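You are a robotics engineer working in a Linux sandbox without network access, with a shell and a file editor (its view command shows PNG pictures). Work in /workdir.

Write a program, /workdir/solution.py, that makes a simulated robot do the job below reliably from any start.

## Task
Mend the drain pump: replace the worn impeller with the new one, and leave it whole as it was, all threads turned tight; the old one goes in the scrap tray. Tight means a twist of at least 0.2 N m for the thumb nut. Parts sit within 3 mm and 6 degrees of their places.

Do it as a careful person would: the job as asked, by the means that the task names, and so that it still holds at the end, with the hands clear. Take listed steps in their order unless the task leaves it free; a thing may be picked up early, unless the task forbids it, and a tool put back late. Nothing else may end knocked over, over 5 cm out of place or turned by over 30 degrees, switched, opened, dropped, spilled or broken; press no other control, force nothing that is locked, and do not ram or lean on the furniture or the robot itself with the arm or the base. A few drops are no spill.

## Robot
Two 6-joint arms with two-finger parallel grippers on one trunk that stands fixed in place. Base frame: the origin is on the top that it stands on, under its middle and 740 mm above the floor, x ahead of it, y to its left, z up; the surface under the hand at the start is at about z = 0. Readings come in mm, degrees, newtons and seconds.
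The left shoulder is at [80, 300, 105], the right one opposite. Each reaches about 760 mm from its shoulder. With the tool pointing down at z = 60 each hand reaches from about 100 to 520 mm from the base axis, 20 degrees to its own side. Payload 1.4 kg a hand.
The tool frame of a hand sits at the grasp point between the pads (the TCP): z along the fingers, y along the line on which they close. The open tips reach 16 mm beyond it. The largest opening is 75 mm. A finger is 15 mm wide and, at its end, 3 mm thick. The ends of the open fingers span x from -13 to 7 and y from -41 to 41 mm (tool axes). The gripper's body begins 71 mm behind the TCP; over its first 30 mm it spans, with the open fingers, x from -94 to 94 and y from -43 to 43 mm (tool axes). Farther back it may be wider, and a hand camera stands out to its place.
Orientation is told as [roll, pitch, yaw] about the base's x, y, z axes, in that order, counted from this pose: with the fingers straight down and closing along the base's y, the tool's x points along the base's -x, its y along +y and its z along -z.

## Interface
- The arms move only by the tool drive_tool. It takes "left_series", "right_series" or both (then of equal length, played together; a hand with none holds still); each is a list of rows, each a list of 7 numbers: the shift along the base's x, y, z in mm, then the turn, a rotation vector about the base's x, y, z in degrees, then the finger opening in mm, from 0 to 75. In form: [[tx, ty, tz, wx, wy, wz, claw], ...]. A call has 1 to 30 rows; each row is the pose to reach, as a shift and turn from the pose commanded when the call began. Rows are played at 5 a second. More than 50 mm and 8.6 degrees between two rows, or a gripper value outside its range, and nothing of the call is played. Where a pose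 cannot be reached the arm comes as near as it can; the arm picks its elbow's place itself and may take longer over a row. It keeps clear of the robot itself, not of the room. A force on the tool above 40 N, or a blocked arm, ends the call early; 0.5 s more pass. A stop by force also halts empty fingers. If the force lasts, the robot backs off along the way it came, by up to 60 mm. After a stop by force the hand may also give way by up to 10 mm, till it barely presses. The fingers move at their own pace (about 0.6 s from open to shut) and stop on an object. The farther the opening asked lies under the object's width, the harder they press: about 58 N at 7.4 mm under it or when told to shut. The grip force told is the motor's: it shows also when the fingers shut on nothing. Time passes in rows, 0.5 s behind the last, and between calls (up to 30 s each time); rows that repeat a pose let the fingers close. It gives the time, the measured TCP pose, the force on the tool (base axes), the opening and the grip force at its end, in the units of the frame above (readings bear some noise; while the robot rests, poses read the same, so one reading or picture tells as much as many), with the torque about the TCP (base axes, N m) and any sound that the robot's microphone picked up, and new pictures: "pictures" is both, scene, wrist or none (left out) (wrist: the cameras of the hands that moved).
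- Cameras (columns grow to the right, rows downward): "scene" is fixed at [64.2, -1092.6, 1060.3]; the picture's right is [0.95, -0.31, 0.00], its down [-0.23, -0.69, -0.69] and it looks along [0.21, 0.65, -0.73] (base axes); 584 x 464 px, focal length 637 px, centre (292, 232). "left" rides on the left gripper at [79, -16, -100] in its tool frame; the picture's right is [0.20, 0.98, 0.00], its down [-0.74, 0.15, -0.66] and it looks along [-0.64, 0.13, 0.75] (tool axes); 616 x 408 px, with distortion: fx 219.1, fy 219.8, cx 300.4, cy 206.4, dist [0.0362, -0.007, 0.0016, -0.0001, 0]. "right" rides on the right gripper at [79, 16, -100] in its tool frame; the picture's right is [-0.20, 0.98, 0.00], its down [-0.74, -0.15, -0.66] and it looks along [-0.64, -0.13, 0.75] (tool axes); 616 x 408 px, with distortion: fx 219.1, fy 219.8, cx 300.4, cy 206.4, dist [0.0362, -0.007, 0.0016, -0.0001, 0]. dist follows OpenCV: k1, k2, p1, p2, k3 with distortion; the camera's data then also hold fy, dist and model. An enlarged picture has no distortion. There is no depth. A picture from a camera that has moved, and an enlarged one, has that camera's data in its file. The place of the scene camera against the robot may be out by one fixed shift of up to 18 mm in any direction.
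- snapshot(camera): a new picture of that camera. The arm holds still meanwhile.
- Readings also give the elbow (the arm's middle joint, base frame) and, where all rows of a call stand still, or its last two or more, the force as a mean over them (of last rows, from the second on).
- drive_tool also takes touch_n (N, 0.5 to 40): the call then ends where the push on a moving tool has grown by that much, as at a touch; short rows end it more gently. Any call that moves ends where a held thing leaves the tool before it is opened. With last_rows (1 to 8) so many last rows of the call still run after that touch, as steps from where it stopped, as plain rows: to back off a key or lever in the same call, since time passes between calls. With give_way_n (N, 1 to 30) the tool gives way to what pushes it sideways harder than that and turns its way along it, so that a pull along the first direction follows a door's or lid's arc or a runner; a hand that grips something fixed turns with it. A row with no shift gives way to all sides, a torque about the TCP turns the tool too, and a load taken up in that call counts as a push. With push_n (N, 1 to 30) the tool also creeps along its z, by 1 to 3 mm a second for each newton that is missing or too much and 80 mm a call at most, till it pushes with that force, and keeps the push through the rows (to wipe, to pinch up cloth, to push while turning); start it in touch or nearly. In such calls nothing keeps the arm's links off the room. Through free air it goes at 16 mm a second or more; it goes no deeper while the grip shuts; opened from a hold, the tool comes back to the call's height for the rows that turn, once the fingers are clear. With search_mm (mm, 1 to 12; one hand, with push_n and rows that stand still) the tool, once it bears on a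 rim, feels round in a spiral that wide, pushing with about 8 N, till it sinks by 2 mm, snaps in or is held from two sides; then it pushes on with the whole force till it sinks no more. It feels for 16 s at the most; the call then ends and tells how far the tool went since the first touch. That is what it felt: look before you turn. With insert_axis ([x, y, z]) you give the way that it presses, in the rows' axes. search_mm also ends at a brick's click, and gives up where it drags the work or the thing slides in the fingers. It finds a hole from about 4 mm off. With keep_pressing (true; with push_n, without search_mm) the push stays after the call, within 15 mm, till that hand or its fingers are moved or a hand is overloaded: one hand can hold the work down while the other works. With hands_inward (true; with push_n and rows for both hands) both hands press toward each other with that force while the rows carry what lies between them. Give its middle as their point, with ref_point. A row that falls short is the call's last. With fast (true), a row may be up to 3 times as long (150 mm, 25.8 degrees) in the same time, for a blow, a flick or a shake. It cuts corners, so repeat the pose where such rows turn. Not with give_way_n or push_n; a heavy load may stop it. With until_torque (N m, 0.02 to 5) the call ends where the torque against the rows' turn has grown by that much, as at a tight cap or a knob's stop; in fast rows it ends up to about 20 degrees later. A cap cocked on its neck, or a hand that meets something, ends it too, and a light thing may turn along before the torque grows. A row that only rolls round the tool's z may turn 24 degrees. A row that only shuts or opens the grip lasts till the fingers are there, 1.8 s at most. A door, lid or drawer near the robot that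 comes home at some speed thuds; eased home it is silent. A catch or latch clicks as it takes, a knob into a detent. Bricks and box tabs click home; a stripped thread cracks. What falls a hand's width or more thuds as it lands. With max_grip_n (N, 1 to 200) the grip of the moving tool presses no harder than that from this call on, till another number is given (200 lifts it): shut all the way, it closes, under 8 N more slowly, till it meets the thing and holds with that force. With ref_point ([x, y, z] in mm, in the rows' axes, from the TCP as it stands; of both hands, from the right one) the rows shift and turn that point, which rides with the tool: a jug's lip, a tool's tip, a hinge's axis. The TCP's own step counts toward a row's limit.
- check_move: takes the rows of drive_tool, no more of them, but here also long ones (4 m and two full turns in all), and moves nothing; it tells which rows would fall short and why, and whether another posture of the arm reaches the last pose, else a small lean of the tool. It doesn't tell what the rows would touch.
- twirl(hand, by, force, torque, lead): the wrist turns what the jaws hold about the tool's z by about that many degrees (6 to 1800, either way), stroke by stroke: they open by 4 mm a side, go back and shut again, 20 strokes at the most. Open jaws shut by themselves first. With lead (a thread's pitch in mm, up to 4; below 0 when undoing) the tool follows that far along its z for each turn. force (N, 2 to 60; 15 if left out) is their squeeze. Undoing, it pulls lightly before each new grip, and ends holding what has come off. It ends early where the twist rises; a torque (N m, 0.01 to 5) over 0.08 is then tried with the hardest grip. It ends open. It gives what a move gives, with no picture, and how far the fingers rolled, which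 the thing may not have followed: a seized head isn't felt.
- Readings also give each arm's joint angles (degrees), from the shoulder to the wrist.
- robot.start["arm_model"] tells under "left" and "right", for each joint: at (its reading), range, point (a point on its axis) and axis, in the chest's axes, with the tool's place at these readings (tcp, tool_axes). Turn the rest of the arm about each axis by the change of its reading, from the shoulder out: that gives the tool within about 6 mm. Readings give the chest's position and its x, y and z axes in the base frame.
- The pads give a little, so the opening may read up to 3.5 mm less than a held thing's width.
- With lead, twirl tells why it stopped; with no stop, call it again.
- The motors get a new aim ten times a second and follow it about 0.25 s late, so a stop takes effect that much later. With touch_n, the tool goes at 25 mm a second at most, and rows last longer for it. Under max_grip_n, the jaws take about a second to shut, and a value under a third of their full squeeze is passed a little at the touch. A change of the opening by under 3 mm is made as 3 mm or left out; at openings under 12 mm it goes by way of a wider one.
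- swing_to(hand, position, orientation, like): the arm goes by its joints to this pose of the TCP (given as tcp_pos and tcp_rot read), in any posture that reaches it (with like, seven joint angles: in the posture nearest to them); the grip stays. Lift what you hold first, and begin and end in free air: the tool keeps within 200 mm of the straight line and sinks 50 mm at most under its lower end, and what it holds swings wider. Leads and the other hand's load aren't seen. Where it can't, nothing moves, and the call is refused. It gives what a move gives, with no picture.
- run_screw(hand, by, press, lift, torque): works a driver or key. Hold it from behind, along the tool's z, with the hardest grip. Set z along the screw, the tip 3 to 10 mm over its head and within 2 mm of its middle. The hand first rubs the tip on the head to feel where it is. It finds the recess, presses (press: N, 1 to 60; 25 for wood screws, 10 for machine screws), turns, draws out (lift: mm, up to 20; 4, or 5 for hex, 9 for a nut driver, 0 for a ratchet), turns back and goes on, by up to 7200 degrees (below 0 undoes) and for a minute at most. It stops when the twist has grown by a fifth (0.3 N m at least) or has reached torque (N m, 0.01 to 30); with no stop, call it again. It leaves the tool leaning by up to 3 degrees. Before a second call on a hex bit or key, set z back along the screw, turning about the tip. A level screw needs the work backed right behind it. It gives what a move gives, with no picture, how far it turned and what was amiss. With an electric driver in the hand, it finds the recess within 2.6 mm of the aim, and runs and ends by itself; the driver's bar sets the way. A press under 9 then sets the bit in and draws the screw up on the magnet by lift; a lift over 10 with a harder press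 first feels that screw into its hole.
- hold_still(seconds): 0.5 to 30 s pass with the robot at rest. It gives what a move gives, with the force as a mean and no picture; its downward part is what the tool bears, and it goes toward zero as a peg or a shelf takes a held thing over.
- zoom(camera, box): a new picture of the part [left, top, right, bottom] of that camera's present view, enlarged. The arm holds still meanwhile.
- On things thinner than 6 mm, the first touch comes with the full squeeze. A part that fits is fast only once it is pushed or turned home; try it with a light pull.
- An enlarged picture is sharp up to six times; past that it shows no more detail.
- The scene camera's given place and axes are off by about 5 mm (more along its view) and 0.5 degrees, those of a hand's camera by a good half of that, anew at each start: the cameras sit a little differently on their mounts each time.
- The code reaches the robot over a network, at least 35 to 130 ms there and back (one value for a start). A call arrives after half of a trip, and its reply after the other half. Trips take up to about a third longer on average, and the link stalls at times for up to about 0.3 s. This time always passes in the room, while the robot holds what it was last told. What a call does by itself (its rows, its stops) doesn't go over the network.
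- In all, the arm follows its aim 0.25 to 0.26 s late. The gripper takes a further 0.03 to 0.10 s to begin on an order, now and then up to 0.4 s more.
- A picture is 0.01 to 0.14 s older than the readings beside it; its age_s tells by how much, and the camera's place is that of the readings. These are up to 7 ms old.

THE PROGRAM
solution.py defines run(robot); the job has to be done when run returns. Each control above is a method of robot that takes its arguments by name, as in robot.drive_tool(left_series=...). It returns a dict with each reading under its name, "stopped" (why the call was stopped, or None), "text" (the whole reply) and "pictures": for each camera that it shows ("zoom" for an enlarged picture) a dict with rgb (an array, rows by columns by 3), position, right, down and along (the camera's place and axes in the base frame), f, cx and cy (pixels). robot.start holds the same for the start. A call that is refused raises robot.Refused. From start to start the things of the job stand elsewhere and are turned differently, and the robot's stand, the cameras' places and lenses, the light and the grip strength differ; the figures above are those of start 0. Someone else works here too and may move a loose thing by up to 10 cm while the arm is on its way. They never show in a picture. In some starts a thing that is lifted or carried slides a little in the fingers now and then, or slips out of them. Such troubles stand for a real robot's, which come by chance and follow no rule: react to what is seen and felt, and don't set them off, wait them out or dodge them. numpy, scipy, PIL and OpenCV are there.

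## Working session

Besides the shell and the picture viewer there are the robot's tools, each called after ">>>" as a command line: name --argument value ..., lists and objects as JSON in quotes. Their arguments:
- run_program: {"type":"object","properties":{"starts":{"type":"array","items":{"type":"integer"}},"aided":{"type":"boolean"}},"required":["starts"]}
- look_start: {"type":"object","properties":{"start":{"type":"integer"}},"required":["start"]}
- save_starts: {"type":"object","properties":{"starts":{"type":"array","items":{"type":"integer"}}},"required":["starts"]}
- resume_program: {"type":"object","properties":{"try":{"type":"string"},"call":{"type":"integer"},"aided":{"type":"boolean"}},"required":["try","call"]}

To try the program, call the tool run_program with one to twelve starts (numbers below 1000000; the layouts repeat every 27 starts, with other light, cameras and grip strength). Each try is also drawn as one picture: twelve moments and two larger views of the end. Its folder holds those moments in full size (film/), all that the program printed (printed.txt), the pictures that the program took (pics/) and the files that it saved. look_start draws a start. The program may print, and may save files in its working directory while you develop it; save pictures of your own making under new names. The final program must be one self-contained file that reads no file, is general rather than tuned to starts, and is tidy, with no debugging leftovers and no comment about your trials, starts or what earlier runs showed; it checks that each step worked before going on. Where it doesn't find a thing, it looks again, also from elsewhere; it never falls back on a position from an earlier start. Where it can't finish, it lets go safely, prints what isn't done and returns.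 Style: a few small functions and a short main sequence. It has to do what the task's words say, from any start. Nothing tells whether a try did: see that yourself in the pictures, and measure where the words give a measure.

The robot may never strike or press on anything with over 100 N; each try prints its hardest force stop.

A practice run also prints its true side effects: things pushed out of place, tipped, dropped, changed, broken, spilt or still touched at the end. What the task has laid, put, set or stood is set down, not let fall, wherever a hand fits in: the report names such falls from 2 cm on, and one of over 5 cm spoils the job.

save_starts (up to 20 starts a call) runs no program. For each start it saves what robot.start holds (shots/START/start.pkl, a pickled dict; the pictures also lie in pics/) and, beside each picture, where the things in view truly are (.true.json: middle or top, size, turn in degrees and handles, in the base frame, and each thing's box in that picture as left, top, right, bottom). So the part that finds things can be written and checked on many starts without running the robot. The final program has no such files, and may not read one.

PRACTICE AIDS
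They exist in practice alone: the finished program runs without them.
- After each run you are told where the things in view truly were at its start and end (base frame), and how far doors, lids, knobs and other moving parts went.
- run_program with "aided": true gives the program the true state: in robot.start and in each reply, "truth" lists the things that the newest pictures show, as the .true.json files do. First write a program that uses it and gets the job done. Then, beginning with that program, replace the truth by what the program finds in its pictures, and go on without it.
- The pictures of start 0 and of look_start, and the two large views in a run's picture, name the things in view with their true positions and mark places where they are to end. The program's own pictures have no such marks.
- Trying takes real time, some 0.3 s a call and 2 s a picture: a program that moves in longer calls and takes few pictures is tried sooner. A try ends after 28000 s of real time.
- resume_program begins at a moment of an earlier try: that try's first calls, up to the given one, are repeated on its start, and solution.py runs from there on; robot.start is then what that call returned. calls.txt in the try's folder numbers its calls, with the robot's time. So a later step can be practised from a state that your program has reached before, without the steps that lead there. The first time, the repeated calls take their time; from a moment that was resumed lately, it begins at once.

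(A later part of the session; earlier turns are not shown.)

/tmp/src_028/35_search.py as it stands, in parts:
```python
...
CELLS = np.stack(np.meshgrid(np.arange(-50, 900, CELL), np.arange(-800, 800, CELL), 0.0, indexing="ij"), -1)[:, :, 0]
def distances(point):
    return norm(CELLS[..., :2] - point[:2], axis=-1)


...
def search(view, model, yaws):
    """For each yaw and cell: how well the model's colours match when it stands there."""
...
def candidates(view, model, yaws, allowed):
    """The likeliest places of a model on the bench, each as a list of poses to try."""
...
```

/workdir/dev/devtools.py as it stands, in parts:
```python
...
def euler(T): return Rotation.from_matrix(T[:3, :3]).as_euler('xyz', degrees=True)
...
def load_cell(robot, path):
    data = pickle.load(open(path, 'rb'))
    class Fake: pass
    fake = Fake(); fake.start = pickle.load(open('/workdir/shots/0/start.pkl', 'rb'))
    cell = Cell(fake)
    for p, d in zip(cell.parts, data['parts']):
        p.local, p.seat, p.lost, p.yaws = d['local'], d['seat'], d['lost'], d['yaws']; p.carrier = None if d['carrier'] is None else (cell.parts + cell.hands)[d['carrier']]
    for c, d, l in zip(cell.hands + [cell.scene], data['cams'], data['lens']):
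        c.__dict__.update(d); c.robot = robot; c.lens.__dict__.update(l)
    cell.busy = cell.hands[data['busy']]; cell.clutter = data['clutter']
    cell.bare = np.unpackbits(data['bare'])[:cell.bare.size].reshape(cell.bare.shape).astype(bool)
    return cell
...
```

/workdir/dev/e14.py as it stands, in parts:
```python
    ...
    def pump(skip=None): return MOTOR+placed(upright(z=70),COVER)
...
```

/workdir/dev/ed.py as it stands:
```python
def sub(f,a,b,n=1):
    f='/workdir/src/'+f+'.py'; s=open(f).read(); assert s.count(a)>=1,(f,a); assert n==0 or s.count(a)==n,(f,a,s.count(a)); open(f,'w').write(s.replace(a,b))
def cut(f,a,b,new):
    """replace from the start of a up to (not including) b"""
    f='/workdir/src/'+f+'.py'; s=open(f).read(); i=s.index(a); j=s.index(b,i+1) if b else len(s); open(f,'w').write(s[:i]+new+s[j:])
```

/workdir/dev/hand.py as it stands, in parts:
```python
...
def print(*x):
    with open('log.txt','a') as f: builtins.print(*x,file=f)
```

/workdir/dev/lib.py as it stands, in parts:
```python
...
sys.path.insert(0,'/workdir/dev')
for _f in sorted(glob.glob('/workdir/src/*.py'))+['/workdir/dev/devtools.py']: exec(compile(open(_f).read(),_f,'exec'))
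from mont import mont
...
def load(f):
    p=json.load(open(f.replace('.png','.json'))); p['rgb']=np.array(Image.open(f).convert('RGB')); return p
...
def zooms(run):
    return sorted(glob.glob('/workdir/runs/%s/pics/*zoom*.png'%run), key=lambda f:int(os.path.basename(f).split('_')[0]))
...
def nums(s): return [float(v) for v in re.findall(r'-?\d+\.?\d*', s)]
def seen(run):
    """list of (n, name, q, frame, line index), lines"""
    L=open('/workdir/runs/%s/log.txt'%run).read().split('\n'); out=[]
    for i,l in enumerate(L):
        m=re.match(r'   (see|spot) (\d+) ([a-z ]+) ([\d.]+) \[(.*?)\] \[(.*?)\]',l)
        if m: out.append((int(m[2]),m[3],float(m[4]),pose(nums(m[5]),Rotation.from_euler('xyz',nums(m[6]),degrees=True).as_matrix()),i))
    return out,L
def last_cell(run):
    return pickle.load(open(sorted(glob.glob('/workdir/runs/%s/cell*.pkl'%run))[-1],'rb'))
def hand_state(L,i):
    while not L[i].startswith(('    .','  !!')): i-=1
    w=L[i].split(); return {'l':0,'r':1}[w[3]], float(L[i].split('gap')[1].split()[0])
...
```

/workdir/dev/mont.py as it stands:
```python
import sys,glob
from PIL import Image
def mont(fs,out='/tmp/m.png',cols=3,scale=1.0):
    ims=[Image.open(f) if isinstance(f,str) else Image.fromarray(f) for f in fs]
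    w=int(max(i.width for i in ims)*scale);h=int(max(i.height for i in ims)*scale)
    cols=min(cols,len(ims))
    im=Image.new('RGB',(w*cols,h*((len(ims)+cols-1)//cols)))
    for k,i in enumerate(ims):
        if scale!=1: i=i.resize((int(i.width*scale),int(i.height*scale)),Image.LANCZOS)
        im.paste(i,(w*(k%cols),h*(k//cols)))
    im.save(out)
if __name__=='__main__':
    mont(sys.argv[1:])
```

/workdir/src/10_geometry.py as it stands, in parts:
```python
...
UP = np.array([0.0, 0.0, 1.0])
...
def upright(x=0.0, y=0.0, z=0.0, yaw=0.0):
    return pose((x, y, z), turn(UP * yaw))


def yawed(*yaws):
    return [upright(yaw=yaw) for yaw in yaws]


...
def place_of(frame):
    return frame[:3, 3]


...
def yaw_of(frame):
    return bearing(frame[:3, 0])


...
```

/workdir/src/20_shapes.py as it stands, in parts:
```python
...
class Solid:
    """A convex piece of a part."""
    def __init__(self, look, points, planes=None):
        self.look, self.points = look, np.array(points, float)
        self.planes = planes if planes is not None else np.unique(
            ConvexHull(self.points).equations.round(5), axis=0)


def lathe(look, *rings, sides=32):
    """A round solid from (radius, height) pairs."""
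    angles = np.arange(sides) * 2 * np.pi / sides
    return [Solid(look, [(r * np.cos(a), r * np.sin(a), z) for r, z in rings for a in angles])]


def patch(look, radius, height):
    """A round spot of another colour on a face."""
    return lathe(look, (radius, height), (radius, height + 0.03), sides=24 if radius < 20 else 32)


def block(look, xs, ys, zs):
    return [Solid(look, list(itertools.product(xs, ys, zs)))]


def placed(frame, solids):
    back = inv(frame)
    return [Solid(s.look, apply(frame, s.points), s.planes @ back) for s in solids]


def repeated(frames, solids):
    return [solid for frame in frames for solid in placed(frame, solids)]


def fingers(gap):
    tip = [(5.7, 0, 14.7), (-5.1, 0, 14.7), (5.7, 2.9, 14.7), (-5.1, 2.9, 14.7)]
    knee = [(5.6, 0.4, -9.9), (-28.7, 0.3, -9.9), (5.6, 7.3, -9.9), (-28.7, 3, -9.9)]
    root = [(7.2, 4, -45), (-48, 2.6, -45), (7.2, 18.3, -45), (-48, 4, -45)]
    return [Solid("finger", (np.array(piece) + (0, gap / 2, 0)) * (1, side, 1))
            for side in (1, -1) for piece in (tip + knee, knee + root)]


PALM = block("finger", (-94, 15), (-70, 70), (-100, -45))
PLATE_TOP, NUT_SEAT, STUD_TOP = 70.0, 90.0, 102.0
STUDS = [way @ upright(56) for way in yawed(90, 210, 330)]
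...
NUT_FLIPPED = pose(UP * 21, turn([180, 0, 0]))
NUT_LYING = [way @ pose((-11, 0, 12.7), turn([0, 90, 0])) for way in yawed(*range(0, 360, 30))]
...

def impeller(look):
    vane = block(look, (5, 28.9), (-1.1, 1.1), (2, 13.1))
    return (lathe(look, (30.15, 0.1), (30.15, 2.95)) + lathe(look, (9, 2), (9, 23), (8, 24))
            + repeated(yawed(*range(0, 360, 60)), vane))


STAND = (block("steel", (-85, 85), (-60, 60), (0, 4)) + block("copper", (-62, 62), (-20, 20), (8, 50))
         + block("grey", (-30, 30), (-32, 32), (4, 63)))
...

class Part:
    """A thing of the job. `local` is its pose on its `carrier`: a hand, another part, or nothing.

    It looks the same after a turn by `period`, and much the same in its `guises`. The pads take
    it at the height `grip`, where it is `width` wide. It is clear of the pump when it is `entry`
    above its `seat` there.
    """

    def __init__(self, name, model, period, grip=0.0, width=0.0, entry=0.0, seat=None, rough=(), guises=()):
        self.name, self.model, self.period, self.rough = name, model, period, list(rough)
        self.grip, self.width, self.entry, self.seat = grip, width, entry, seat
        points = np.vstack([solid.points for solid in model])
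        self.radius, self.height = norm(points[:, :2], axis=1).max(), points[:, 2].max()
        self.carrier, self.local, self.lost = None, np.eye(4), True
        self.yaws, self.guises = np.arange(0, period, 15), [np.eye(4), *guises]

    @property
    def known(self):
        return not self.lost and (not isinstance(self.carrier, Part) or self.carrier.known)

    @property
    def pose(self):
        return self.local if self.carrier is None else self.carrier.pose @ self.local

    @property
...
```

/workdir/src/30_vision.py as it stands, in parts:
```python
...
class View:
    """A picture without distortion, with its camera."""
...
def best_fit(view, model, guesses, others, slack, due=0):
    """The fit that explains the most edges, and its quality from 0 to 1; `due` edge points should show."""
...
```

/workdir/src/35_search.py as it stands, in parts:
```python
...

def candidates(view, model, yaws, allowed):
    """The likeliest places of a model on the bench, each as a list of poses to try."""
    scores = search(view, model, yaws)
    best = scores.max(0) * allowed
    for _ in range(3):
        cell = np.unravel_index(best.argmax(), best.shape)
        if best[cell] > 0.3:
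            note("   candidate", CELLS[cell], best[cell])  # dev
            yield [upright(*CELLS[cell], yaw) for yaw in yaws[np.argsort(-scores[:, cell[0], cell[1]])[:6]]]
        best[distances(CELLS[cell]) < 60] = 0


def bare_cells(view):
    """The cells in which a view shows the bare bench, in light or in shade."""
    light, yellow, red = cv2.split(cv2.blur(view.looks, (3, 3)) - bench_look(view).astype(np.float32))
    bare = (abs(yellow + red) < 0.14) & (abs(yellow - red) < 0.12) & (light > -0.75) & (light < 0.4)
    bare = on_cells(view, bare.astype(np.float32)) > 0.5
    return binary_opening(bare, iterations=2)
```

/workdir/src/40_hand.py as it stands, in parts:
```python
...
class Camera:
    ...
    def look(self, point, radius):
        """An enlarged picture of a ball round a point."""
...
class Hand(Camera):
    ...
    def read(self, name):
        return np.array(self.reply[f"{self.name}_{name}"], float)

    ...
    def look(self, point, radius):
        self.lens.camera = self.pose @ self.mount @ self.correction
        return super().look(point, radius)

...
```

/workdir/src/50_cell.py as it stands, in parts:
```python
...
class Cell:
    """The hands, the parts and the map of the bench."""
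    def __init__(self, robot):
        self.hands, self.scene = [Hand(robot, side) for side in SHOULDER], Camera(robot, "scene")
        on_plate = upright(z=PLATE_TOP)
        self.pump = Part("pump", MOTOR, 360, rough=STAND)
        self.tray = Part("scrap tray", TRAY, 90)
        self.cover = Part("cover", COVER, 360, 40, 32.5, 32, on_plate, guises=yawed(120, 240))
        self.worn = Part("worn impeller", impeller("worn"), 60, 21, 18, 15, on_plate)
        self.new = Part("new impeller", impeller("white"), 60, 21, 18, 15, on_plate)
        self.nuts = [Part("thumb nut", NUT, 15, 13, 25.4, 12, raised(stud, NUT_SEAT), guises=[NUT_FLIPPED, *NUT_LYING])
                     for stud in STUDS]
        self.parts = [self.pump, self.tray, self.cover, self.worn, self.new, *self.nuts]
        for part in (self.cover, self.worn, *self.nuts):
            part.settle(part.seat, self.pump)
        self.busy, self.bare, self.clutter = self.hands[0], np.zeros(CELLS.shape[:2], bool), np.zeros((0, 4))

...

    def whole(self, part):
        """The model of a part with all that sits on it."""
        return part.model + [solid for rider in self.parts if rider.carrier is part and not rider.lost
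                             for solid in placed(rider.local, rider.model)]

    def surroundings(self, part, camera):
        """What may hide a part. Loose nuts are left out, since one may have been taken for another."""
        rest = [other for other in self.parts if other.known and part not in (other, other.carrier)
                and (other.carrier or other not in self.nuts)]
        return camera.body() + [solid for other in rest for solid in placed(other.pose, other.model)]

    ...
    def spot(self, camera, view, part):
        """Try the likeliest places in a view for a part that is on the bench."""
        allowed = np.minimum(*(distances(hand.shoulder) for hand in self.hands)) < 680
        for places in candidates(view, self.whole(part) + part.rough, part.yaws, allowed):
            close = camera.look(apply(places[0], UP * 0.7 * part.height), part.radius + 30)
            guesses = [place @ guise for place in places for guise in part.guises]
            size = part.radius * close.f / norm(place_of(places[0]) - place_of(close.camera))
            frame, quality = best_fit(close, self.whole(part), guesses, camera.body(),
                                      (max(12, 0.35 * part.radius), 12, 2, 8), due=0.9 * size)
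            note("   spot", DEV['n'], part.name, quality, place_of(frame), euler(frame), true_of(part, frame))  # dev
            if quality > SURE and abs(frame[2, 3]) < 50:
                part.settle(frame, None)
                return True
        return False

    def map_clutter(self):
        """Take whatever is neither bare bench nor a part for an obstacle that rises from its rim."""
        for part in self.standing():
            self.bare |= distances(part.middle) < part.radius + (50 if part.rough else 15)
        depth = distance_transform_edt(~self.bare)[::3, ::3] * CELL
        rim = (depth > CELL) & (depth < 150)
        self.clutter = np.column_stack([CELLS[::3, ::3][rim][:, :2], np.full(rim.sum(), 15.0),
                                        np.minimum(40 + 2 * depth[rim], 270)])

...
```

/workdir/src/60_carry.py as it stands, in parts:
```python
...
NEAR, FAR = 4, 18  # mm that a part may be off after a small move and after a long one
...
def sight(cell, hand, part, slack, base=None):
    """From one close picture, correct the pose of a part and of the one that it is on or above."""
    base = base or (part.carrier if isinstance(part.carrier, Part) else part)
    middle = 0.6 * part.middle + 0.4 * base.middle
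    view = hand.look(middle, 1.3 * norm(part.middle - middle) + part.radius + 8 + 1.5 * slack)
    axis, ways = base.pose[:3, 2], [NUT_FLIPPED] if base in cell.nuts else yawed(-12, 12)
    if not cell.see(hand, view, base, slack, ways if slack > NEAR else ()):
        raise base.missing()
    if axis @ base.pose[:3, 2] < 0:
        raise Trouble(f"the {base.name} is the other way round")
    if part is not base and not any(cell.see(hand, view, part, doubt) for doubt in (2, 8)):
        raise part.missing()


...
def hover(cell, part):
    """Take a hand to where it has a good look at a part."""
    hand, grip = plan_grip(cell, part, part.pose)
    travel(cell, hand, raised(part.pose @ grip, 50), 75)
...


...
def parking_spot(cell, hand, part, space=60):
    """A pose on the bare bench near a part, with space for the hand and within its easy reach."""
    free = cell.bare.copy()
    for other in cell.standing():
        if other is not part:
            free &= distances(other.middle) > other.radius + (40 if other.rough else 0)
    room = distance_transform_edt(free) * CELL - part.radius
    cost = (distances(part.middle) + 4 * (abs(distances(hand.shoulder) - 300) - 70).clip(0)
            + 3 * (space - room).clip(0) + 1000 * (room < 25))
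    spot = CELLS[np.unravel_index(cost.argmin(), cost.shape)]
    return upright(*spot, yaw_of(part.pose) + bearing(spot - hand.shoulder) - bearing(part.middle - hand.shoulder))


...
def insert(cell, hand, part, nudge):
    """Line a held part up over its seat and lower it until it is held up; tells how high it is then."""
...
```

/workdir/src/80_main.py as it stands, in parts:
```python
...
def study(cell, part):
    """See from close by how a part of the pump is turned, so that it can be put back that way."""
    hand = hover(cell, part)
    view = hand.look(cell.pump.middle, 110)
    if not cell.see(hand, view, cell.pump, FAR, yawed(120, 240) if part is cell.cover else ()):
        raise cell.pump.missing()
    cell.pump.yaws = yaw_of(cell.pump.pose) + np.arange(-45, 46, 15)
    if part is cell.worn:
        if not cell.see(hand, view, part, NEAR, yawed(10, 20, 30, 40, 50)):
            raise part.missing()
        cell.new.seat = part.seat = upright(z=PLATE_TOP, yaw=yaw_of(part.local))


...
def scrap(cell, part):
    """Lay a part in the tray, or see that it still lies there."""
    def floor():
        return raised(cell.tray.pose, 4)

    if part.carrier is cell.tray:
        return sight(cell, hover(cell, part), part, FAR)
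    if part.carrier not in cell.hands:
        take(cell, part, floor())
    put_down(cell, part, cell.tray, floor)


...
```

```bash
cd /workdir && cat > /tmp/p.py <<'E'
import sys; sys.path.insert(0,'dev')
from ed import *
cut('20_shapes','def block','def placed','''def prism(look, corners, zs):
    return [Solid(look, [(*corner, z) for corner in corners for z in zs])]


def block(look, xs, ys, zs):
    return prism(look, itertools.product(xs, ys), zs)


''')
cut('20_shapes','MOTOR = ','def impeller','''ARROW = (block("white", (-2.5, 2.5), (-54.5, -42), (0, 0.03))
         + prism("white", [(-7.4, -53.8), (7.4, -53.8), (0, -64.8)], (0, 0.03)))
MOTOR = (lathe("black", (67.65, 63.8), (67.65, PLATE_TOP)) + placed(upright(z=PLATE_TOP), ARROW)
         + patch("red", 37.9, PLATE_TOP) + patch("black", 34.55, PLATE_TOP + 0.03)
         + repeated(STUDS, lathe("black", (2.9, PLATE_TOP), (2.9, 90), sides=16)
                    + lathe("steel", (2.9, 90), (2.9, 100), (1.8, STUD_TOP), sides=16))
         + block("steel", (-84.5, 84.5), (-64.5, 64.5), (3.5, 6.5)) + block("copper", (-62, 62), (-20, 20), (8, 50))
         + block("grey", (-30, 30), (-32, 32), (6, 63)))
TRAY_CORNER = [(48, 60), (54, 58.4), (58.4, 54), (60, 48)]
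TRAY = repeated(yawed(0, 90, 180, 270), prism("red", [(0, 0), *TRAY_CORNER, (60, -48)], (0, 4))
                + block("red", (56, 60), (-49, 49), (0, 28)) + prism("red", TRAY_CORNER, (0, 28)))


''')
cut('20_shapes','STAND = ','class Part','')
sub('20_shapes','''    It looks the same after a turn by `period`, and much the same in its `guises`. The pads take
    it at the height `grip`, where it is `width` wide. It is clear of the pump when it is `entry`
    above its `seat` there.''','''    It looks the same after a turn by `period`, and may be found in any of its `attitudes`. The pads
    take it at the height `grip`, where it is `width` wide. It is clear of the pump when it is `entry`
    above its `seat` there.''')
cut('20_shapes','    def __init__(self, name, model, period','    @property','''    def __init__(self, name, model, period, grip=0.0, width=0.0, entry=0.0, seat=None, fallen=()):
        self.name, self.model, self.period, self.attitudes = name, model, period, [np.eye(4), *fallen]
        self.grip, self.width, self.entry, self.seat = grip, width, entry, seat
        points = np.vstack([solid.points for solid in model])
        spread, self.height = norm(points[:, :2], axis=1), points[:, 2].max()
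        self.foot, self.radius = spread.max(), spread[points[:, 2] > self.height / 10].max()
        self.carrier, self.local, self.lost = None, np.eye(4), True

''')
cut('35_search','def candidates','def bare_cells','''def candidates(view, model, yaws, allowed):
    """The likeliest places of a model on the bench."""
    best = search(view, model, yaws).max(0) * allowed
    for _ in range(3):
        cell = np.unravel_index(best.argmax(), best.shape)
        if best[cell] > 0.3:
            note("   candidate", CELLS[cell], best[cell])  # dev
            yield CELLS[cell]
        best[distances(CELLS[cell]) < 60] = 0


''')
sub('50_cell','MOTOR, 360, rough=STAND)','MOTOR, 360)')
sub('50_cell','on_plate, guises=yawed(120, 240))','on_plate)')
sub('50_cell','guises=[NUT_FLIPPED, *NUT_LYING])','[NUT_FLIPPED, *NUT_LYING])')
cut('50_cell','    def whole','    def surroundings','''    def whole(self, part):
        """The model of a part; that of the pump with all that sits on it."""
        return part.model + [solid for rider in self.parts if rider.carrier is part is self.pump and not rider.lost
                             for solid in placed(rider.local, rider.model)]

''')
cut('50_cell','        for places in candidates','            frame, quality = best_fit(close','''        yaws = range(0, part.period, 15)
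        for place in candidates(view, self.whole(part), yaws, allowed):
            close = camera.look(place + UP * 0.7 * part.height, part.radius + 30)
            guesses = [upright(*place, yaw) @ attitude for yaw in yaws for attitude in part.attitudes]
            size = part.radius * close.f / norm(place - place_of(close.camera))
''')
sub('50_cell','< part.radius + (50 if part.rough else 15)','< part.foot + 15')
sub('60_carry','> other.radius + (40 if other.rough else 0)','> other.foot')
sub('60_carry','yawed(-12, 12)','yawed(-12, -6, 6, 12)')
sub('60_carry','base = base or (part.carrier if isinstance(part.carrier, Part) else part)','base = base or (cell.pump if part.carrier is cell.pump else part)')
sub('80_main','''    cell.pump.yaws = yaw_of(cell.pump.pose) + np.arange(-45, 46, 15)
''','')
sub('80_main','''        return sight(cell, hover(cell, part), part, FAR)
''','''        sight(cell, hover(cell, part), cell.tray, FAR)
        return sight(cell, cell.busy, part, FAR)
''')
s=open('dev/devtools.py').read()
s=s.replace("p.local, p.seat, p.lost, p.yaws = d['local'], d['seat'], d['lost'], d['yaws']","p.local, p.seat, p.lost = d['local'], d['seat'], d['lost']")
open('dev/devtools.py','w').write(s)
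E
python3 /tmp/p.py && cat > /tmp/t8.py <<'E'
exec(open('dev/lib.py').read())
from multiprocessing import Pool
import io,contextlib
def note(*a): pass
def job(run):
    S,L=seen(run); Z=zooms(run); data=last_cell(run); out=[]; ims=[]
    class Fake: pass
    fake=Fake(); fake.start=pickle.load(open('shots/0/start.pkl','rb')); cell=Cell(fake)
    first=[i for i,l in enumerate(L) if l.startswith('STEP')][0]
    for n,name,q,frame,i in S:
        if i>first or name not in('pump','scrap tray') or 'spot' not in L[i]: continue
        part=cell.pump if name=='pump' else cell.tray
        j=i
        while 'candidate' not in L[j]: j-=1
        place=np.array(nums(L[j])[:3]); h,gap=hand_state(L,i); c=data['cams'][h]; p=load(Z[n-1]); v=View(p,c['correction'])
        body=placed(v.camera@inv(c['mount']@c['correction']),fingers(gap)+PALM)
        size=part.radius*v.f/norm(place-place_of(v.camera)); t=time.time()
        f,qq=best_fit(v,cell.whole(part),[upright(*place,y) for y in range(0,part.period,15)],body,(max(12,.35*part.radius),12,2,8),due=.9*size)
        out.append('%s %d %s q %.2f -> %.2f %s %s %s %.0fs'%(run,n,name,q,qq,place_of(f),euler(f),L[i].split('(')[-1][-28:],time.time()-t))
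        if qq>.5: ims.append(v.im)
    return out,ims
IM=[]
with Pool(2) as p:
    for o,ims in p.map(job,[os.path.basename(r) for r in sorted(glob.glob('runs/032_*'))]): print('\n'.join(o)); IM+=ims
mont(IM[:20],cols=4,scale=.75)
E
OMP_NUM_THREADS=1 python3 /tmp/t8.py
```

```text
032_start0 2 pump q 0.11 -> 0.18 [445.3 243.3  23.6] [  -0.8   -1.4 -115.4] 253, -267, 51, -95, 0) 8s
032_start0 7 pump q 0.76 -> 0.76 [ 233.8 -265.4   -1.2] [ -1.6  -0.1 -97.2] 253, -267, 51, -95, 0) 9s
032_start0 8 scrap tray q 0.44 -> 0.46 [ 409.7 -208.3   -5.5] [2.3 0.6 2.1] 424, -205, 14, -88, 0) 0s
032_start0 9 scrap tray q 0.21 -> 0.04 [ 390.7 -261.5   11.9] [ 0.3 -0.1 59.1] 424, -205, 14, -88, 0) 0s
032_start0 10 scrap tray q 0.11 -> 0.15 [ 331.2 -212.5   -6. ] [2.  0.3 0.9] 424, -205, 14, -88, 0) 0s
032_start0 15 scrap tray q 0.72 -> 0.76 [ 430.5 -205.7   -2.1] [0.2 1.9 2.7] 424, -205, 14, -88, 0) 0s
032_start10 2 pump q 0.89 -> 0.90 [305.4 134.5   2.3] [-0.1 -1.3 19.7] 302, 135, 51, 21, 0) 9s
032_start10 3 scrap tray q 0.77 -> 0.29 [219.9 -71.7  -3.5] [ 0.1  0.1 42.6] 224, -88, 14, -29, 0) 0s
032_start13 2 pump q 0.37 -> 0.19 [560.  238.2   4.9] [ 0.1 -0.3  9.8] 202, 23, 51, -162, 0) 7s
032_start13 3 pump q 0.32 -> 0.43 [637.9 226.    7.8] [  1.4   0.8 -86.9] 202, 23, 51, -162, 0) 8s
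032_start13 4 pump q 0.00 -> 0.36 [699.5 441.   -3.5] [ -0.    0.8 128.4] 202, 23, 51, -162, 0) 7s
032_start13 5 scrap tray q 0.83 -> 0.90 [411.  115.7 -10.9] [ 4.6  1.8 57.6] 425, 126, 14, -120, 0) 0s
032_start13 10 pump q 0.92 -> 0.88 [189.2  31.5  -3.6] [  -1.8   -2.3 -163.8] 202, 23, 51, -162, 0) 8s
032_start16 2 scrap tray q 0.80 -> 0.85 [292.2 154.7  -6.4] [ 1.2  2.8 19.8] 302, 163, 14, 19, 0) 0s
032_start16 7 pump q 0.77 -> 0.76 [218.3 -51.1  -7.2] [ 1.7  3.7 16.5] 234, -61, 51, 17, 0) 8s
032_start17 2 pump q 0.27 -> 0.25 [420.9 215.4  21.9] [  -0.8   -1.7 -162.3] 329, -281, 51, -96, 0) 8s
032_start17 3 scrap tray q 0.87 -> 0.89 [382.3 -66.5 -18.3] [ 0.7  1.9 -7.9] 397, -58, 14, -94, 0) 0s
032_start17 8 pump q 0.61 -> 0.72 [ 308.7 -281.5   -5.9] [  0.    1.3 -99.7] 329, -281, 51, -96, 0) 8s
032_start17 9 pump q 0.39 -> 0.71 [ 308.4 -280.9   -5.8] [ -0.    1.3 -99.5] 329, -281, 51, -96, 0) 9s
032_start17 10 pump q 0.11 -> 0.14 [ 250.2 -268.5   -2.2] [ 0.1  0.1 78.7] 329, -281, 51, -96, 0) 9s
032_start17 15 pump q 0.93 -> 0.93 [ 315.3 -278.6   -8.6] [ -4.4   0.4 -96. ] 329, -281, 51, -96, 0) 9s
032_start21 2 pump q 0.87 -> 0.90 [365.4 138.5   7.6] [-0.3 -1.7  1.3] 353, 137, 51, -2, 0) 9s
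032_start21 3 scrap tray q 0.73 -> 0.84 [175.5  91.2  -0.1] [ 0.1  0.6 69.7] 160, 101, 14, -23, 0) 0s
032_start23 2 pump q 0.00 -> 0.21 [666.1 242.5  13.1] [   0.    -0.2 -137.7] 382, -119, 51, -135, 0) 8s
032_start23 3 pump q 0.00 -> 0.29 [709.1 247.3  16. ] [ -0.1   0.  -86.7] 382, -119, 51, -135, 0) 8s
032_start23 4 pump q 0.34 -> 0.22 [636.3 224.   18.8] [ 0.2 -0.4 43.1] 382, -119, 51, -135, 0) 8s
032_start23 5 scrap tray q 0.85 -> 0.91 [334.7 147.9  -4.5] [  1.5   1.2 -21. ] 330, 144, 14, -109, 0) 0s
032_start23 10 pump q 0.09 -> 0.71 [ 383.9 -124.3    6.1] [   0.6    1.3 -136.2] 382, -119, 51, -135, 0) 9s
032_start23 11 pump q 0.21 -> 0.14 [ 268.5 -363.    -0.5] [ -0.1   0.8 -47.1] 382, -119, 51, -135, 0) 9s
032_start23 12 pump q 0.12 -> 0.32 [ 316.9 -457.7   -8.5] [   0.7    1.3 -135.9] 382, -119, 51, -135, 0) 10s
032_start23 15 pump q 0.86 -> 0.87 [ 380.6 -112.3    1.6] [   1.     0.5 -132.1] 382, -119, 51, -135, 0) 9s
032_start24 2 pump q 0.12 -> 0.10 [288.6 103.6  -8.6] [  0.4  -0.  -18.2] 279, 35, 51, -166, 0) 10s
032_start24 3 pump q 0.77 -> 0.86 [289.1  31.5   1.1] [   0.4    1.  -165.8] 279, 35, 51, -166, 0) 5s
032_start24 4 scrap tray q 0.80 -> 0.87 [589.3 -92.3  -2.9] [-0.8  0.6 94.4] 560, -76, 14, -176, 0) 0s
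032_start26 2 pump q 0.15 -> 0.09 [454.2 -29.    1.8] [ -0.3   0.  -14.1] 254, -76, 51, -62, 0) 9s
032_start26 3 pump q 0.15 -> 0.20 [561.  -71.   -8.3] [ -0.7  -0.3 -15.8] 254, -76, 51, -62, 0) 10s
032_start26 4 pump q 0.17 -> 0.13 [486.6  40.4   9.9] [  0.1  -0.  106.8] 254, -76, 51, -62, 0) 9s
032_start26 5 scrap tray q 0.80 -> 0.89 [360.  192.5  -2.6] [ 3.   0.7 62. ] 362, 199, 14, -117, 0) 0s
032_start26 10 pump q 0.82 -> 0.83 [247.  -78.8   3.1] [ -1.1  -0.4 -62.8] 254, -76, 51, -62, 0) 9s
032_start6 2 pump q 0.12 -> 0.15 [455.4 204.9  -3.2] [-0.5  0.1 12. ] 455, -342, 51, -77, 0) 8s
032_start6 3 scrap tray q 0.11 -> 0.19 [ 433.9 -112.     2.2] [ 0.1 -0.1 28.9] .6    5.3] [ 0.1 -0.2 76.3]  0s
032_start6 4 scrap tray q 0.01 -> 0.02 [358.3 -71.4  -3.3] [ 0.   0.1 13.9] 5.5   0.5] [-0.   0.  75.1]  0s
032_start6 5 scrap tray q 0.17 -> 0.19 [486.7 -45.1  12.4] [ 0.1 -0.3 -2.7] 9.1  10.6] [ 0.2 -0.3 -2.5]  0s
032_start6 10 scrap tray q 0.17 -> 0.28 [ 349.7 -170.7   -5.7] [ 1.6 -0.  28.7] 387, -143, 14, -62, 0) 0s
032_start6 11 scrap tray q 0.62 -> 0.61 [ 386.4 -148.2   -4.2] [ 1.8  0.5 27.4] 387, -143, 14, -62, 0) 0s
032_start6 12 scrap tray q 0.12 -> 0.28 [ 349.9 -182.2  -12.1] [ 0.4  0.  28.6] 387, -143, 14, -62, 0) 0s
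032_start6 17 pump q 0.85 -> 0.85 [ 458.1 -333.     5.9] [  2.    1.5 -78. ] 455, -342, 51, -77, 0) 10s
032_start6 18 scrap tray q 0.87 -> 0.91 [ 396.2 -131.     9.2] [ 0.6 -0.2 26.4] 387, -143, 14, -62, 0) 0s
032_start8 2 pump q 0.19 -> 0.19 [421.3 215.1 -17.4] [  1.2  -2.  123.4] 290, -397, 51, -130, 0) 8s
032_start8 3 scrap tray q 0.02 -> 0.04 [407.2 -84.6   6.2] [ 0.2  0.1 16.2] 6.1   6.5] [ 0.2  0.1 16. ]  0s
032_start8 4 scrap tray q 0.40 -> 0.45 [ 460.  -126.     8.2] [0.8 0.2 1.4] .6    8.1] [-0.3  1.7 87.5]  0s
032_start8 5 scrap tray q 0.18 -> 0.24 [330.4 -71.9   1.9] [-0.  -0.1 56.2] 3.5   1.3] [-0.1 -0.  59.3]  0s
032_start8 10 pump q 0.70 -> 0.76 [ 304.6 -397.9    7.4] [   1.4    1.9 -129.9] 290, -397, 51, -130, 0) 9s
032_start8 11 scrap tray q 0.73 -> 0.78 [ 365.5 -136.1    2.9] [ 0.6 -2.6  2.6] 344, -122, 14, -88, 0) 0s
032_start9 2 pump q 0.17 -> 0.20 [407.7 448.6  -2. ] [  1.1   0.4 164.5] 210, -64, 51, -57, 0) 8s
032_start9 3 scrap tray q 0.81 -> 0.89 [378.8 183.8  -1.2] [ 2.6  0.9 63. ] 379, 191, 14, -116, 0) 0s
032_start9 6 pump q 0.84 -> 0.87 [199.6 -66.7   4.7] [ -1.7   0.1 -57.7] 210, -64, 51, -57, 0) 10s
```

View /tmp/m.png

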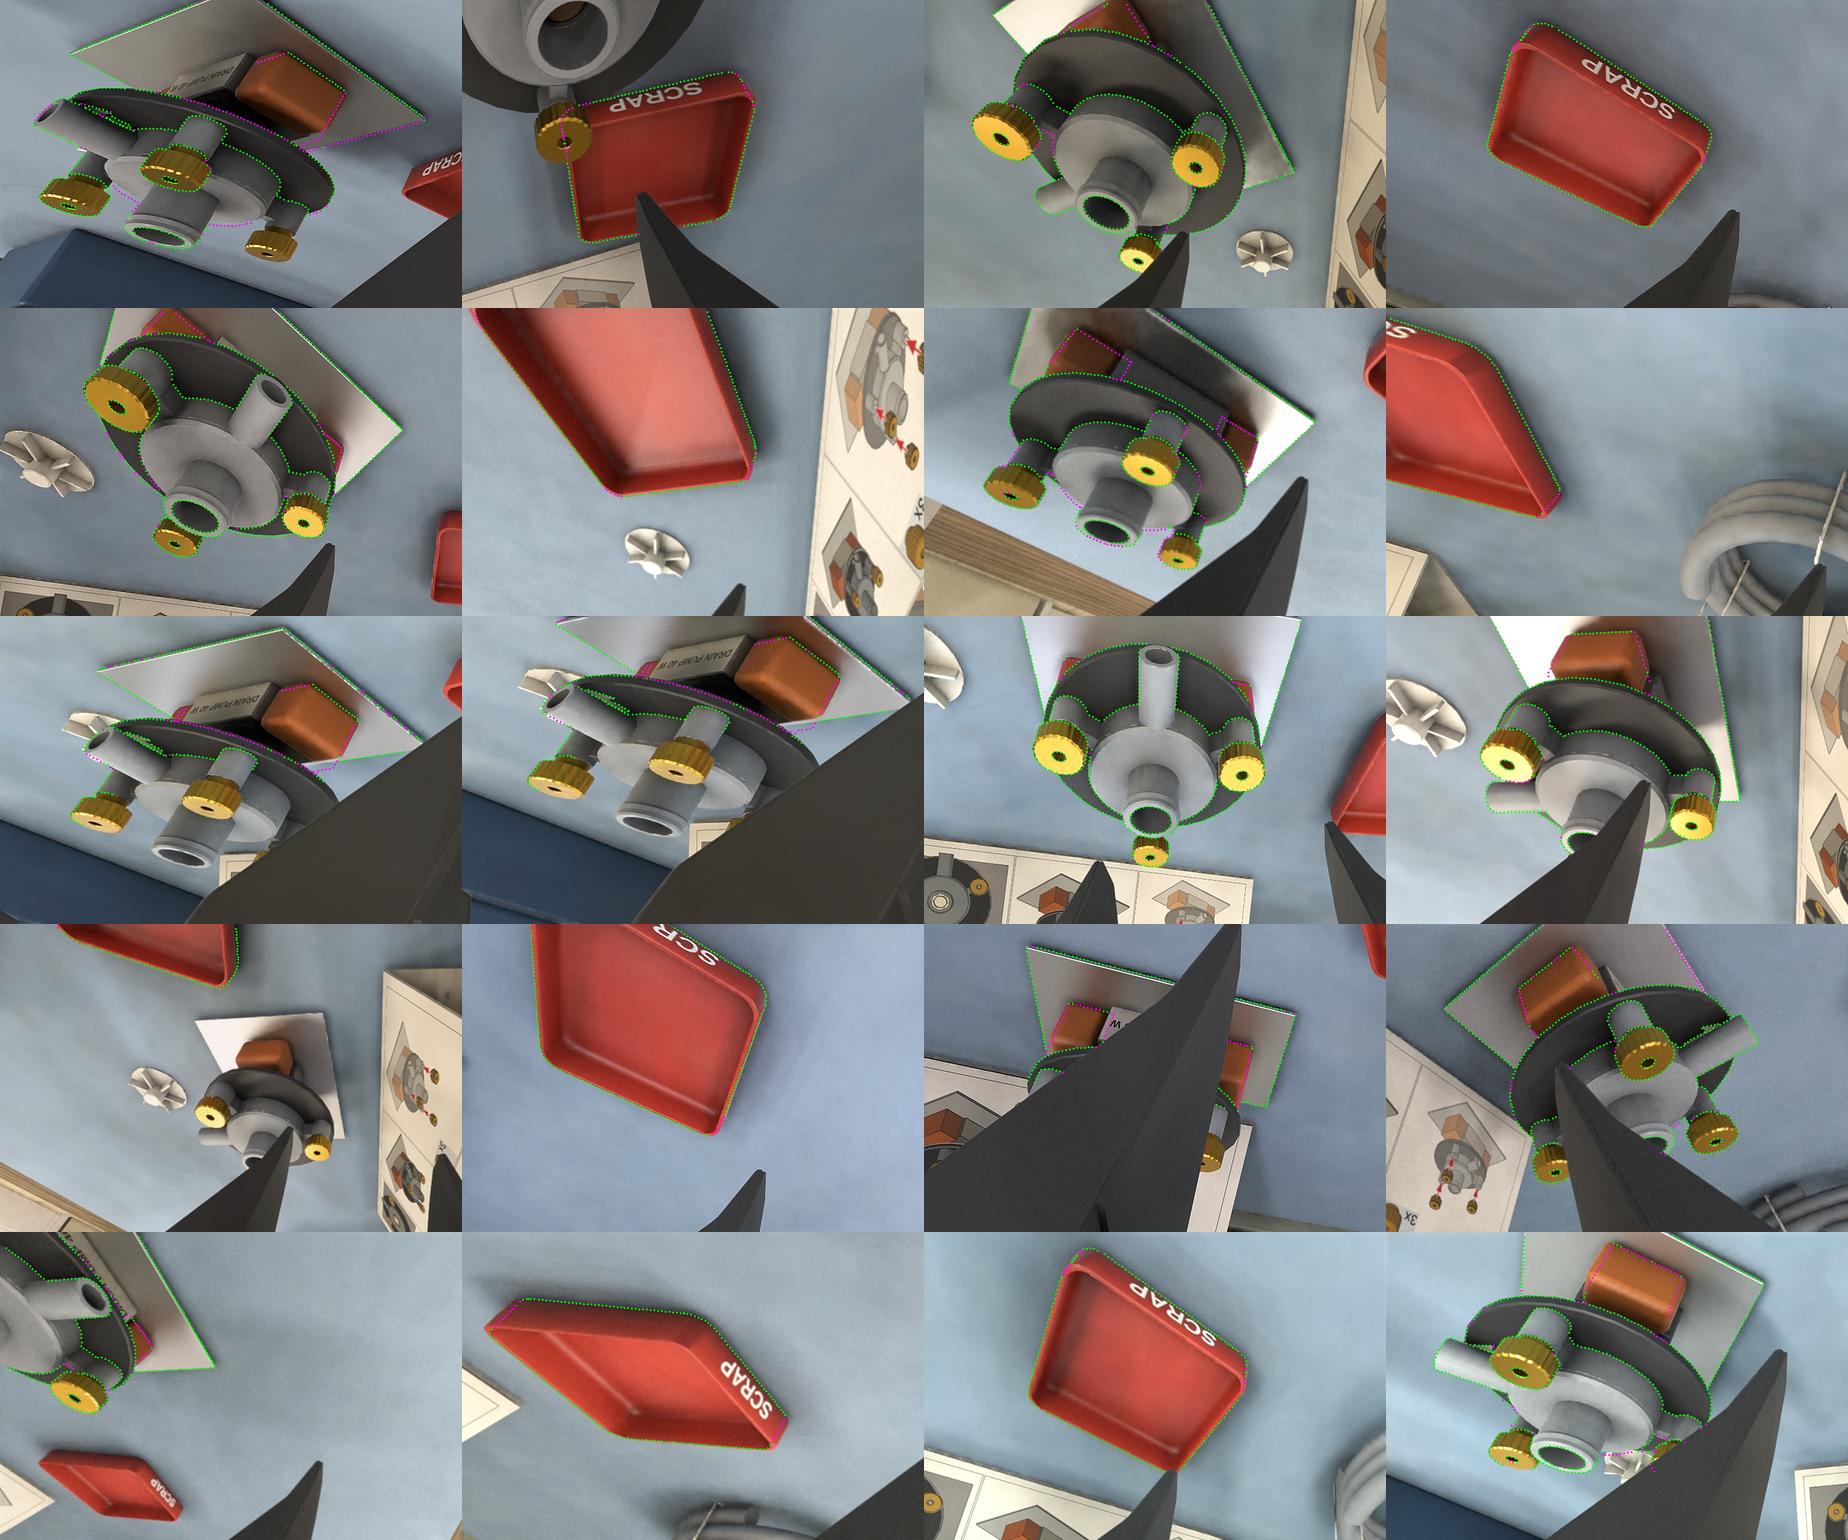

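```bash
cd /workdir && show(){ echo "== $1 $2"; sed -n "$2p" runs/032_start$1/log.txt | cut -c1-165; }; show 0 411,418; show 0 572,592; show 0 1119,1128; show 10 874,881; show 26 1153,1160; show 6 1200,1207; show 8 1088,1095; show 8 228,250
```

```text
== 0 411,418
   see 85 pump 0.89 [ 249.7 -266.1    0.3] [ -0.2  -0.  -94.8] (249, -268, 51, -95, 0)
   see 85 worn impeller 0.9 [ 250.1 -266.1   70.1] [ -0.1  -0.  -94.9] (249, -268, 82, -95, 0)
    . 252 445.2 r 1 [ 247.  -268.7   99.3] lag [-0.4 -0.2  1.2] F [ 0.7 -0.1  5.7] T [-9  5  1] gap 17.0 28.5  
    . 253 446.2 r 2 [ 246.5 -268.8  101.6] lag [-0.9 -0.3 -2.5] F [-0.7 -1.1 -2.3] T [-3 -5 -2] gap 17.0 28.8  
  lift 2.3
    . 254 447.0 r 1 [ 247.  -269.    99.7] lag [-0.4 -0.5  1.6] F [ 0.4 -0.1  5.4] T [  3 -13   0] gap 17.0 28.6  
TROUBLE the worn impeller does not come off
    . 255 448.4 r 1 [ 248.9 -271.3  100.4] lag [ 1.5 -2.8  2.3] F [-0.3  0.   0.6] T [-4 -4 -2] gap 45.0 0.2  
== 0 572,592
   see 119 pump 0.89 [ 250.6 -267.2   -0. ] [ -0.    0.7 -94.3] (249, -267, 51, -95, 0)
   see 119 cover 0.89 [ 250.8 -266.5   70.6] [ -0.1   0.1 -95.1] (245, -266, 96, -95, 0)
  released seen [-1.5  0.   0.6] [-0.  -0.5 -0.8] true (245, -266, 96, -95, 0) pump (249, -267, 51, -95, 0)
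STEP mount thumb nut call 359 760
 plan thumb nut 6.92 right
 travel right level 160 [ 409.3 -360.4   58.6] [ -8.6  18.6  95.1  57.8  94.8 -32.1]
    . 360 562.8 r 14 [ 406.6 -361.8   73. ] lag [ 0.6 -0.1  5.8] F [-3.9  0.3  0.2] T [ 1 -4  4] gap 41.6 0.0  
   see 120 thumb nut 0.71 [ 384.2 -356.1   22.3] [179.9  -0.7 -86. ] (346, -347, 9, -150, 0)
TROUBLE the thumb nut is the other way round
    . 362 564.1 r 1 [ 406.1 -362.2   70.9] lag [ 0.1 -0.5  3.7] F [-1.   0.   1.3] T [-3  4  1] gap 53.6 0.1  
    . 363 564.9 r 1 [ 404.7 -361.8  112.7] lag [-1.3 -0.1  0.5] F [-2.7  1.1 -3.2] T [-3 -7  0] gap 53.6 0.0 True 
    . 364 565.7 r 0 [ 406.1 -361.3  112.3] lag [0.1 0.4 0.1] F [2.  0.3 1. ] T [0 4 1] gap 53.6 0.1 sync 
STEP mount thumb nut call 364 767
 tumble 175.07 right 179.24 107.34 [-21.5  10.  121.3  37.7 124.5 -70.9] [ 418.  -371.9   16.8]
 travel right level 90 [ 384.2 -356.3   54.7] [-21.5   6.1 114.6  48.1 124.5 -70.9]
    . 365 569.3 r 13 [ 378.9 -362.5   60.6] lag [-1.1 -0.7 -0.2] F [0.9 0.  1.9] T [ 2 10 -2] gap 41.6 0.1  
   see 121 thumb nut 0.0 [ 384.2 -356.2   22.3] [179.9  -0.5 -86. ] (346, -347, 9, -150, 0)
TROUBLE the thumb nut is not where it should be
    . 367 570.5 r 1 [ 378.6 -362.    58.5] lag [-1.4 -0.2 -2.3] F [1.3 0.2 0.7] T [-3  5 -2] gap 53.6 0.0  
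    . 368 571.3 r 1 [ 377.6 -363.   105.9] lag [-2.4 -1.2  0.1] F [-0.7  1.9 -1.8] T [-6 -5 -3] gap 53.6 0.0 True 
    . 369 572.1 r 0 [ 379.4 -363.1  105.8] lag [-0.6 -1.3  0. ] F [-3.5  2.3 -1.6] T [-6 -7 -2] gap 53.6 0.1 sync 
== 0 1119,1128
    . 663 1034.7 r 23 [ 211.7 -317.8  113.5] lag [-0.   0.3  0.2] F [-0.6 -1.1 -0.8] T [-2  5  7] gap 38.2 0.1 True 
   see 223 pump 0.56 [ 247.  -262.3    0.7] [  0.5   3.4 -95. ] (246, -268, 51, -95, 0)
   see 223 thumb nut 0.74 [ 213.9 -313.5   91.6] [ -2.1  -2.5 115. ] (214, -314, 100, -124, 0)
  stroke 4.31 [ 1.4 -0.6 -0.5] 0.07 [(246, -268, 51, -95, 0)] (214, -314, 100, -124, 0) 1513
    . 665 1041.6 r 23 [ 212.4 -318.6  112.7] lag [-0.1 -0.2  0.2] F [-0.9 -0.8 -0.5] T [-6  1  3] gap 38.4 0.1 True 
   see 224 pump 0.53 [ 247.7 -262.3    0.7] [  1.    3.6 -95.2] (246, -268, 51, -95, 0)
TROUBLE the pump is not where it should be
    . 667 1043.8 r 1 [ 213.2 -318.3  112.9] lag [0.7 0.1 0.4] F [ 0.6 -1.3  0. ] T [-1 -1  4] gap 50.4 0.2  
    . 668 1044.8 r 1 [ 212.2 -319.8  157.8] lag [ 0.8 -1.5  0.4] F [1.9 1.9 0.9] T [-6  3 -5] gap 50.4 0.2  
    . 669 1045.7 r 0 [ 212.  -319.4  157.9] lag [ 0.6 -1.1  0.5] F [-0.8 -0.6 -0.5] T [ 1 -3  3] gap 50.4 0.1 sync 
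== 10 874,881
   see 187 pump 0.59 [303.2 135.4   3.7] [ 0.1 -3.3 22.6] (299, 137, 51, 24, 0)
   see 187 thumb nut 0.83 [264.8  88.8  95.1] [ -3.1   0.8 127.7] (266, 92, 101, -5, 0)
  stroke 4.66 [-0.5  0.  -0.1] 0.05 [(299, 137, 51, 24, 0)] (266, 92, 101, -5, 0) 1209
    . 530 815.0 l 26 [260.9  85.9 115.5] lag [0.8 0.3 0.5] F [-2.4  1.5 -2.5] T [-3  4  8] gap 38.2 0.0 True 
   see 188 pump 0.54 [303.4 136.2   3.7] [ 0.9 -3.5 22.2] (299, 137, 51, 24, 0)
TROUBLE the pump is not where it should be
    . 532 817.0 l 1 [260.8  85.8 115.6] lag [0.7 0.2 0.6] F [-0.7  0.6 -0.5] T [2 5 5] gap 50.2 0.0  
    . 533 817.8 l 1 [261.1  85.6 159.9] lag [ 1.1 -0.1 -0.1] F [-1.8  3.2 -3.4] T [-7 -5 -6] gap 50.2 0.0 True 
== 26 1153,1160
   see 228 pump 0.57 [243.5 -74.1   0.8] [  0.1   2.6 -55.6] (247, -78, 51, -58, 0)
   see 228 thumb nut 0.78 [ 249.8 -133.9   92.7] [ -1.5  -2.1 154.4] (249, -134, 100, 42, 0)
  stroke 4.19 [-0.6  0.4 -0.3] 0.06 [(247, -78, 51, -58, 0)] (249, -134, 100, 42, 0) 1602
    . 689 1105.9 r 26 [ 253.  -137.1  113.6] lag [0.8 0.4 0.5] F [-1.4 -0.2 -2.3] T [ -9 -10   1] gap 38.1 0.2 True 
   see 229 pump 0.53 [244.  -75.    0.4] [  0.1   2.6 -55.8] (247, -78, 51, -58, 0)
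TROUBLE the pump is not where it should be
    . 691 1108.3 r 1 [ 252.7 -136.8  113.6] lag [0.5 0.7 0.5] F [ 0.7 -0.5 -0.1] T [-9 -3  2] gap 50.2 0.1  
    . 692 1109.1 r 1 [ 251.4 -138.6  159.4] lag [-0.7 -1.   1.3] F [-1.7 -1.5 -3.2] T [ 2 -6  0] gap 50.2 0.0 True 
== 6 1200,1207
   see 247 pump 0.59 [ 459.2 -337.9    2.3] [  3.1   2.5 -77.7] (454, -340, 51, -77, 0)
   see 247 thumb nut 0.82 [ 438.1 -395.9   93.4] [ -3.5   1.4 162.1] (438, -394, 101, -178, 0)
  stroke 5.18 [-0.7 -0.6  0.4] 0.12 [(454, -340, 51, -77, 0)] (438, -394, 101, -178, 0) 1623
    . 706 1102.7 r 24 [ 435.3 -401.2  112.6] lag [-0.3 -0.1 -0.9] F [-4.9  1.  -1.4] T [-10  -4   6] gap 38.1 0.1 True 
   see 248 pump 0.51 [ 459.5 -338.8    3.3] [  3.5   2.6 -78.1] (454, -340, 51, -77, 0)
TROUBLE the pump is not where it should be
    . 708 1105.0 r 1 [ 434.8 -400.1  112.7] lag [-0.8  1.  -0.8] F [-3.3  0.4 -2.2] T [-2 -3  4] gap 49.9 0.0  
    . 709 1105.9 r 1 [ 434.7 -400.5  154.1] lag [-0.5  0.4 -4.4] F [-2.9  2.4 -3.7] T [-3 -2 -4] gap 49.9 0.1 True 
== 8 1088,1095
   see 231 pump 0.56 [ 278.  -397.3   -0.5] [  -1.1    0.5 -130. ] (284, -393, 51, -126, 0)
   see 231 thumb nut 0.83 [ 226.9 -418.5   94.3] [ 0.5 -1.  95.1] (233, -416, 101, -142, 0)
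  stroke 4.89 [-1.4 -0.1 -0.1] 0.03 [(284, -393, 51, -126, 0)] (233, -416, 101, -142, 0) 1550
    . 646 1018.4 r 26 [ 223.5 -421.8  115.5] lag [-0.6  0.2 -0.6] F [ 0.1 -0.5 -0.3] T [-2  6  7] gap 38.0 0.1 True 
   see 232 pump 0.55 [ 279.4 -396.7   -0.8] [  -0.9    0.8 -130. ] (284, -393, 51, -126, 0)
TROUBLE the pump is not where it should be
    . 648 1020.7 r 1 [ 224.7 -422.1  115.7] lag [ 0.6 -0.1 -0.4] F [ 1.5 -1.3 -0.3] T [ 1  9 -1] gap 50.2 0.1  
    . 649 1021.5 r 1 [ 223.8 -422.   162.1] lag [ 0.5 -0.5  1. ] F [-1.6  0.6 -3.7] T [ 1 -8  2] gap 50.2 0.1 True 
== 8 228,250
  stroke 2.74 [ 1.3  0.7 -0.6] 0.06 [(289, -396, 51, -129, 0)] (298, -340, 104, 55, 0) 407
    . 134 263.5 r 26 [ 300.  -344.3  116.9] lag [ 1.3 -1.6  0.4] F [ 0.2  0.7 -0.2] T [ 4  1 -7] gap 37.7 0.0 True 
   see 57 pump 0.65 [ 287.6 -402.7    1.6] [   0.4    0.9 -132.7] (289, -395, 51, -128, 0)
   see 57 thumb nut 0.75 [ 299.  -348.    96.1] [-0.7 -0.4 72.3] (298, -340, 105, -114, 0)
  stroke 3.05 [-0.6 -1.2 -0.2] 0.07 [(289, -395, 51, -128, 0)] (298, -340, 105, -114, 0) 420
    . 136 271.2 r 26 [ 298.4 -346.1  116.8] lag [ 0.3 -2.3 -0.2] F [0.4 0.8 0.2] T [ 6  3 -3] gap 37.7 0.1 True 
   see 58 pump 0.69 [ 287.2 -403.2    2. ] [   0.8    0.3 -132.6] (289, -395, 51, -128, 0)
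   see 58 thumb nut 0.8 [ 298.3 -347.6   95.7] [-0.8  0.3 77.4] (297, -340, 105, 21, 0)
  stroke 3.4 [ 0.6  1.5 -0.1] 0.03 [(289, -395, 51, -128, 0)] (297, -340, 105, 21, 0) 432
    . 138 274.0 r 2 [ 299.  -345.6  117.2] lag [ 1.1 -3.4  0.2] F [ 3.1 -2.2  1.2] T [8 3 3] gap 24.9 24.3  
  !! 139 276.6 r 12 [ 311.5 -343.5  119.3] lag [14.7  5.5 -0.3] F [-0.4 -0.3 -0.4] T [ 5 -9 -2] gap 23.2 0.1 True stopped in row 7 (right hand): the held thing left 
TROUBLE the right arm stopped (stopped in row 7 (right hand): the held thing left the tool; the commanded pose is now the measured one)
    . 140 277.9 r 1 [ 309.2 -342.7  119.1] lag [-2.3  0.8 -0.2] F [-1.7 -0.2 -1.2] T [ 3 -6 -4] gap 45.2 0.0  
    . 141 278.6 r 1 [ 309.1 -340.2  163.5] lag [-2.4  3.3 -0.8] F [-4.7 -0.1 -2.5] T [ 2 -8  5] gap 45.2 0.1  
    . 142 279.4 r 0 [ 309.7 -342.4  164. ] lag [-1.8  1.1 -0.3] F [0.1 1.  0. ] T [ 3  2 -4] gap 45.2 0.1 sync 
STEP park thumb nut call 142 442
 strokes [32, 'right', 10, 21, 221]
 travel right level 160 [ 297.9 -348.   153.5] [-11.3  -7.  101.8  74.3  89.8   0.1]
    . 143 281.7 r 7 [ 294.5 -347.7  161.1] lag [ 0.2 -0.5 -0.9] F [ 0.9 -0.8  1.1] T [4 2 4] gap 38.3 0.1  
   see 59 pump 0.87 [ 283.4 -396.2    1.3] [   0.    -0.8 -129.3] (288, -393, 51, -125, 0)
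   see 59 thumb nut 0.84 [ 293.8 -339.9   95.4] [ 0.3  0.8 80.7] (292, -337, 105, 26, 0)
  miss [ -4.8   8.9 -28. ] 3.79 [0. 0. 0. 0. 0. 0.]
    . 145 284.8 r 7 [ 288.9 -338.3  133.3] lag [-1.   0.7  0.1] F [ 1.6 -1.2  3.2] T [-3  6  4] gap 38.3 0.0  
```

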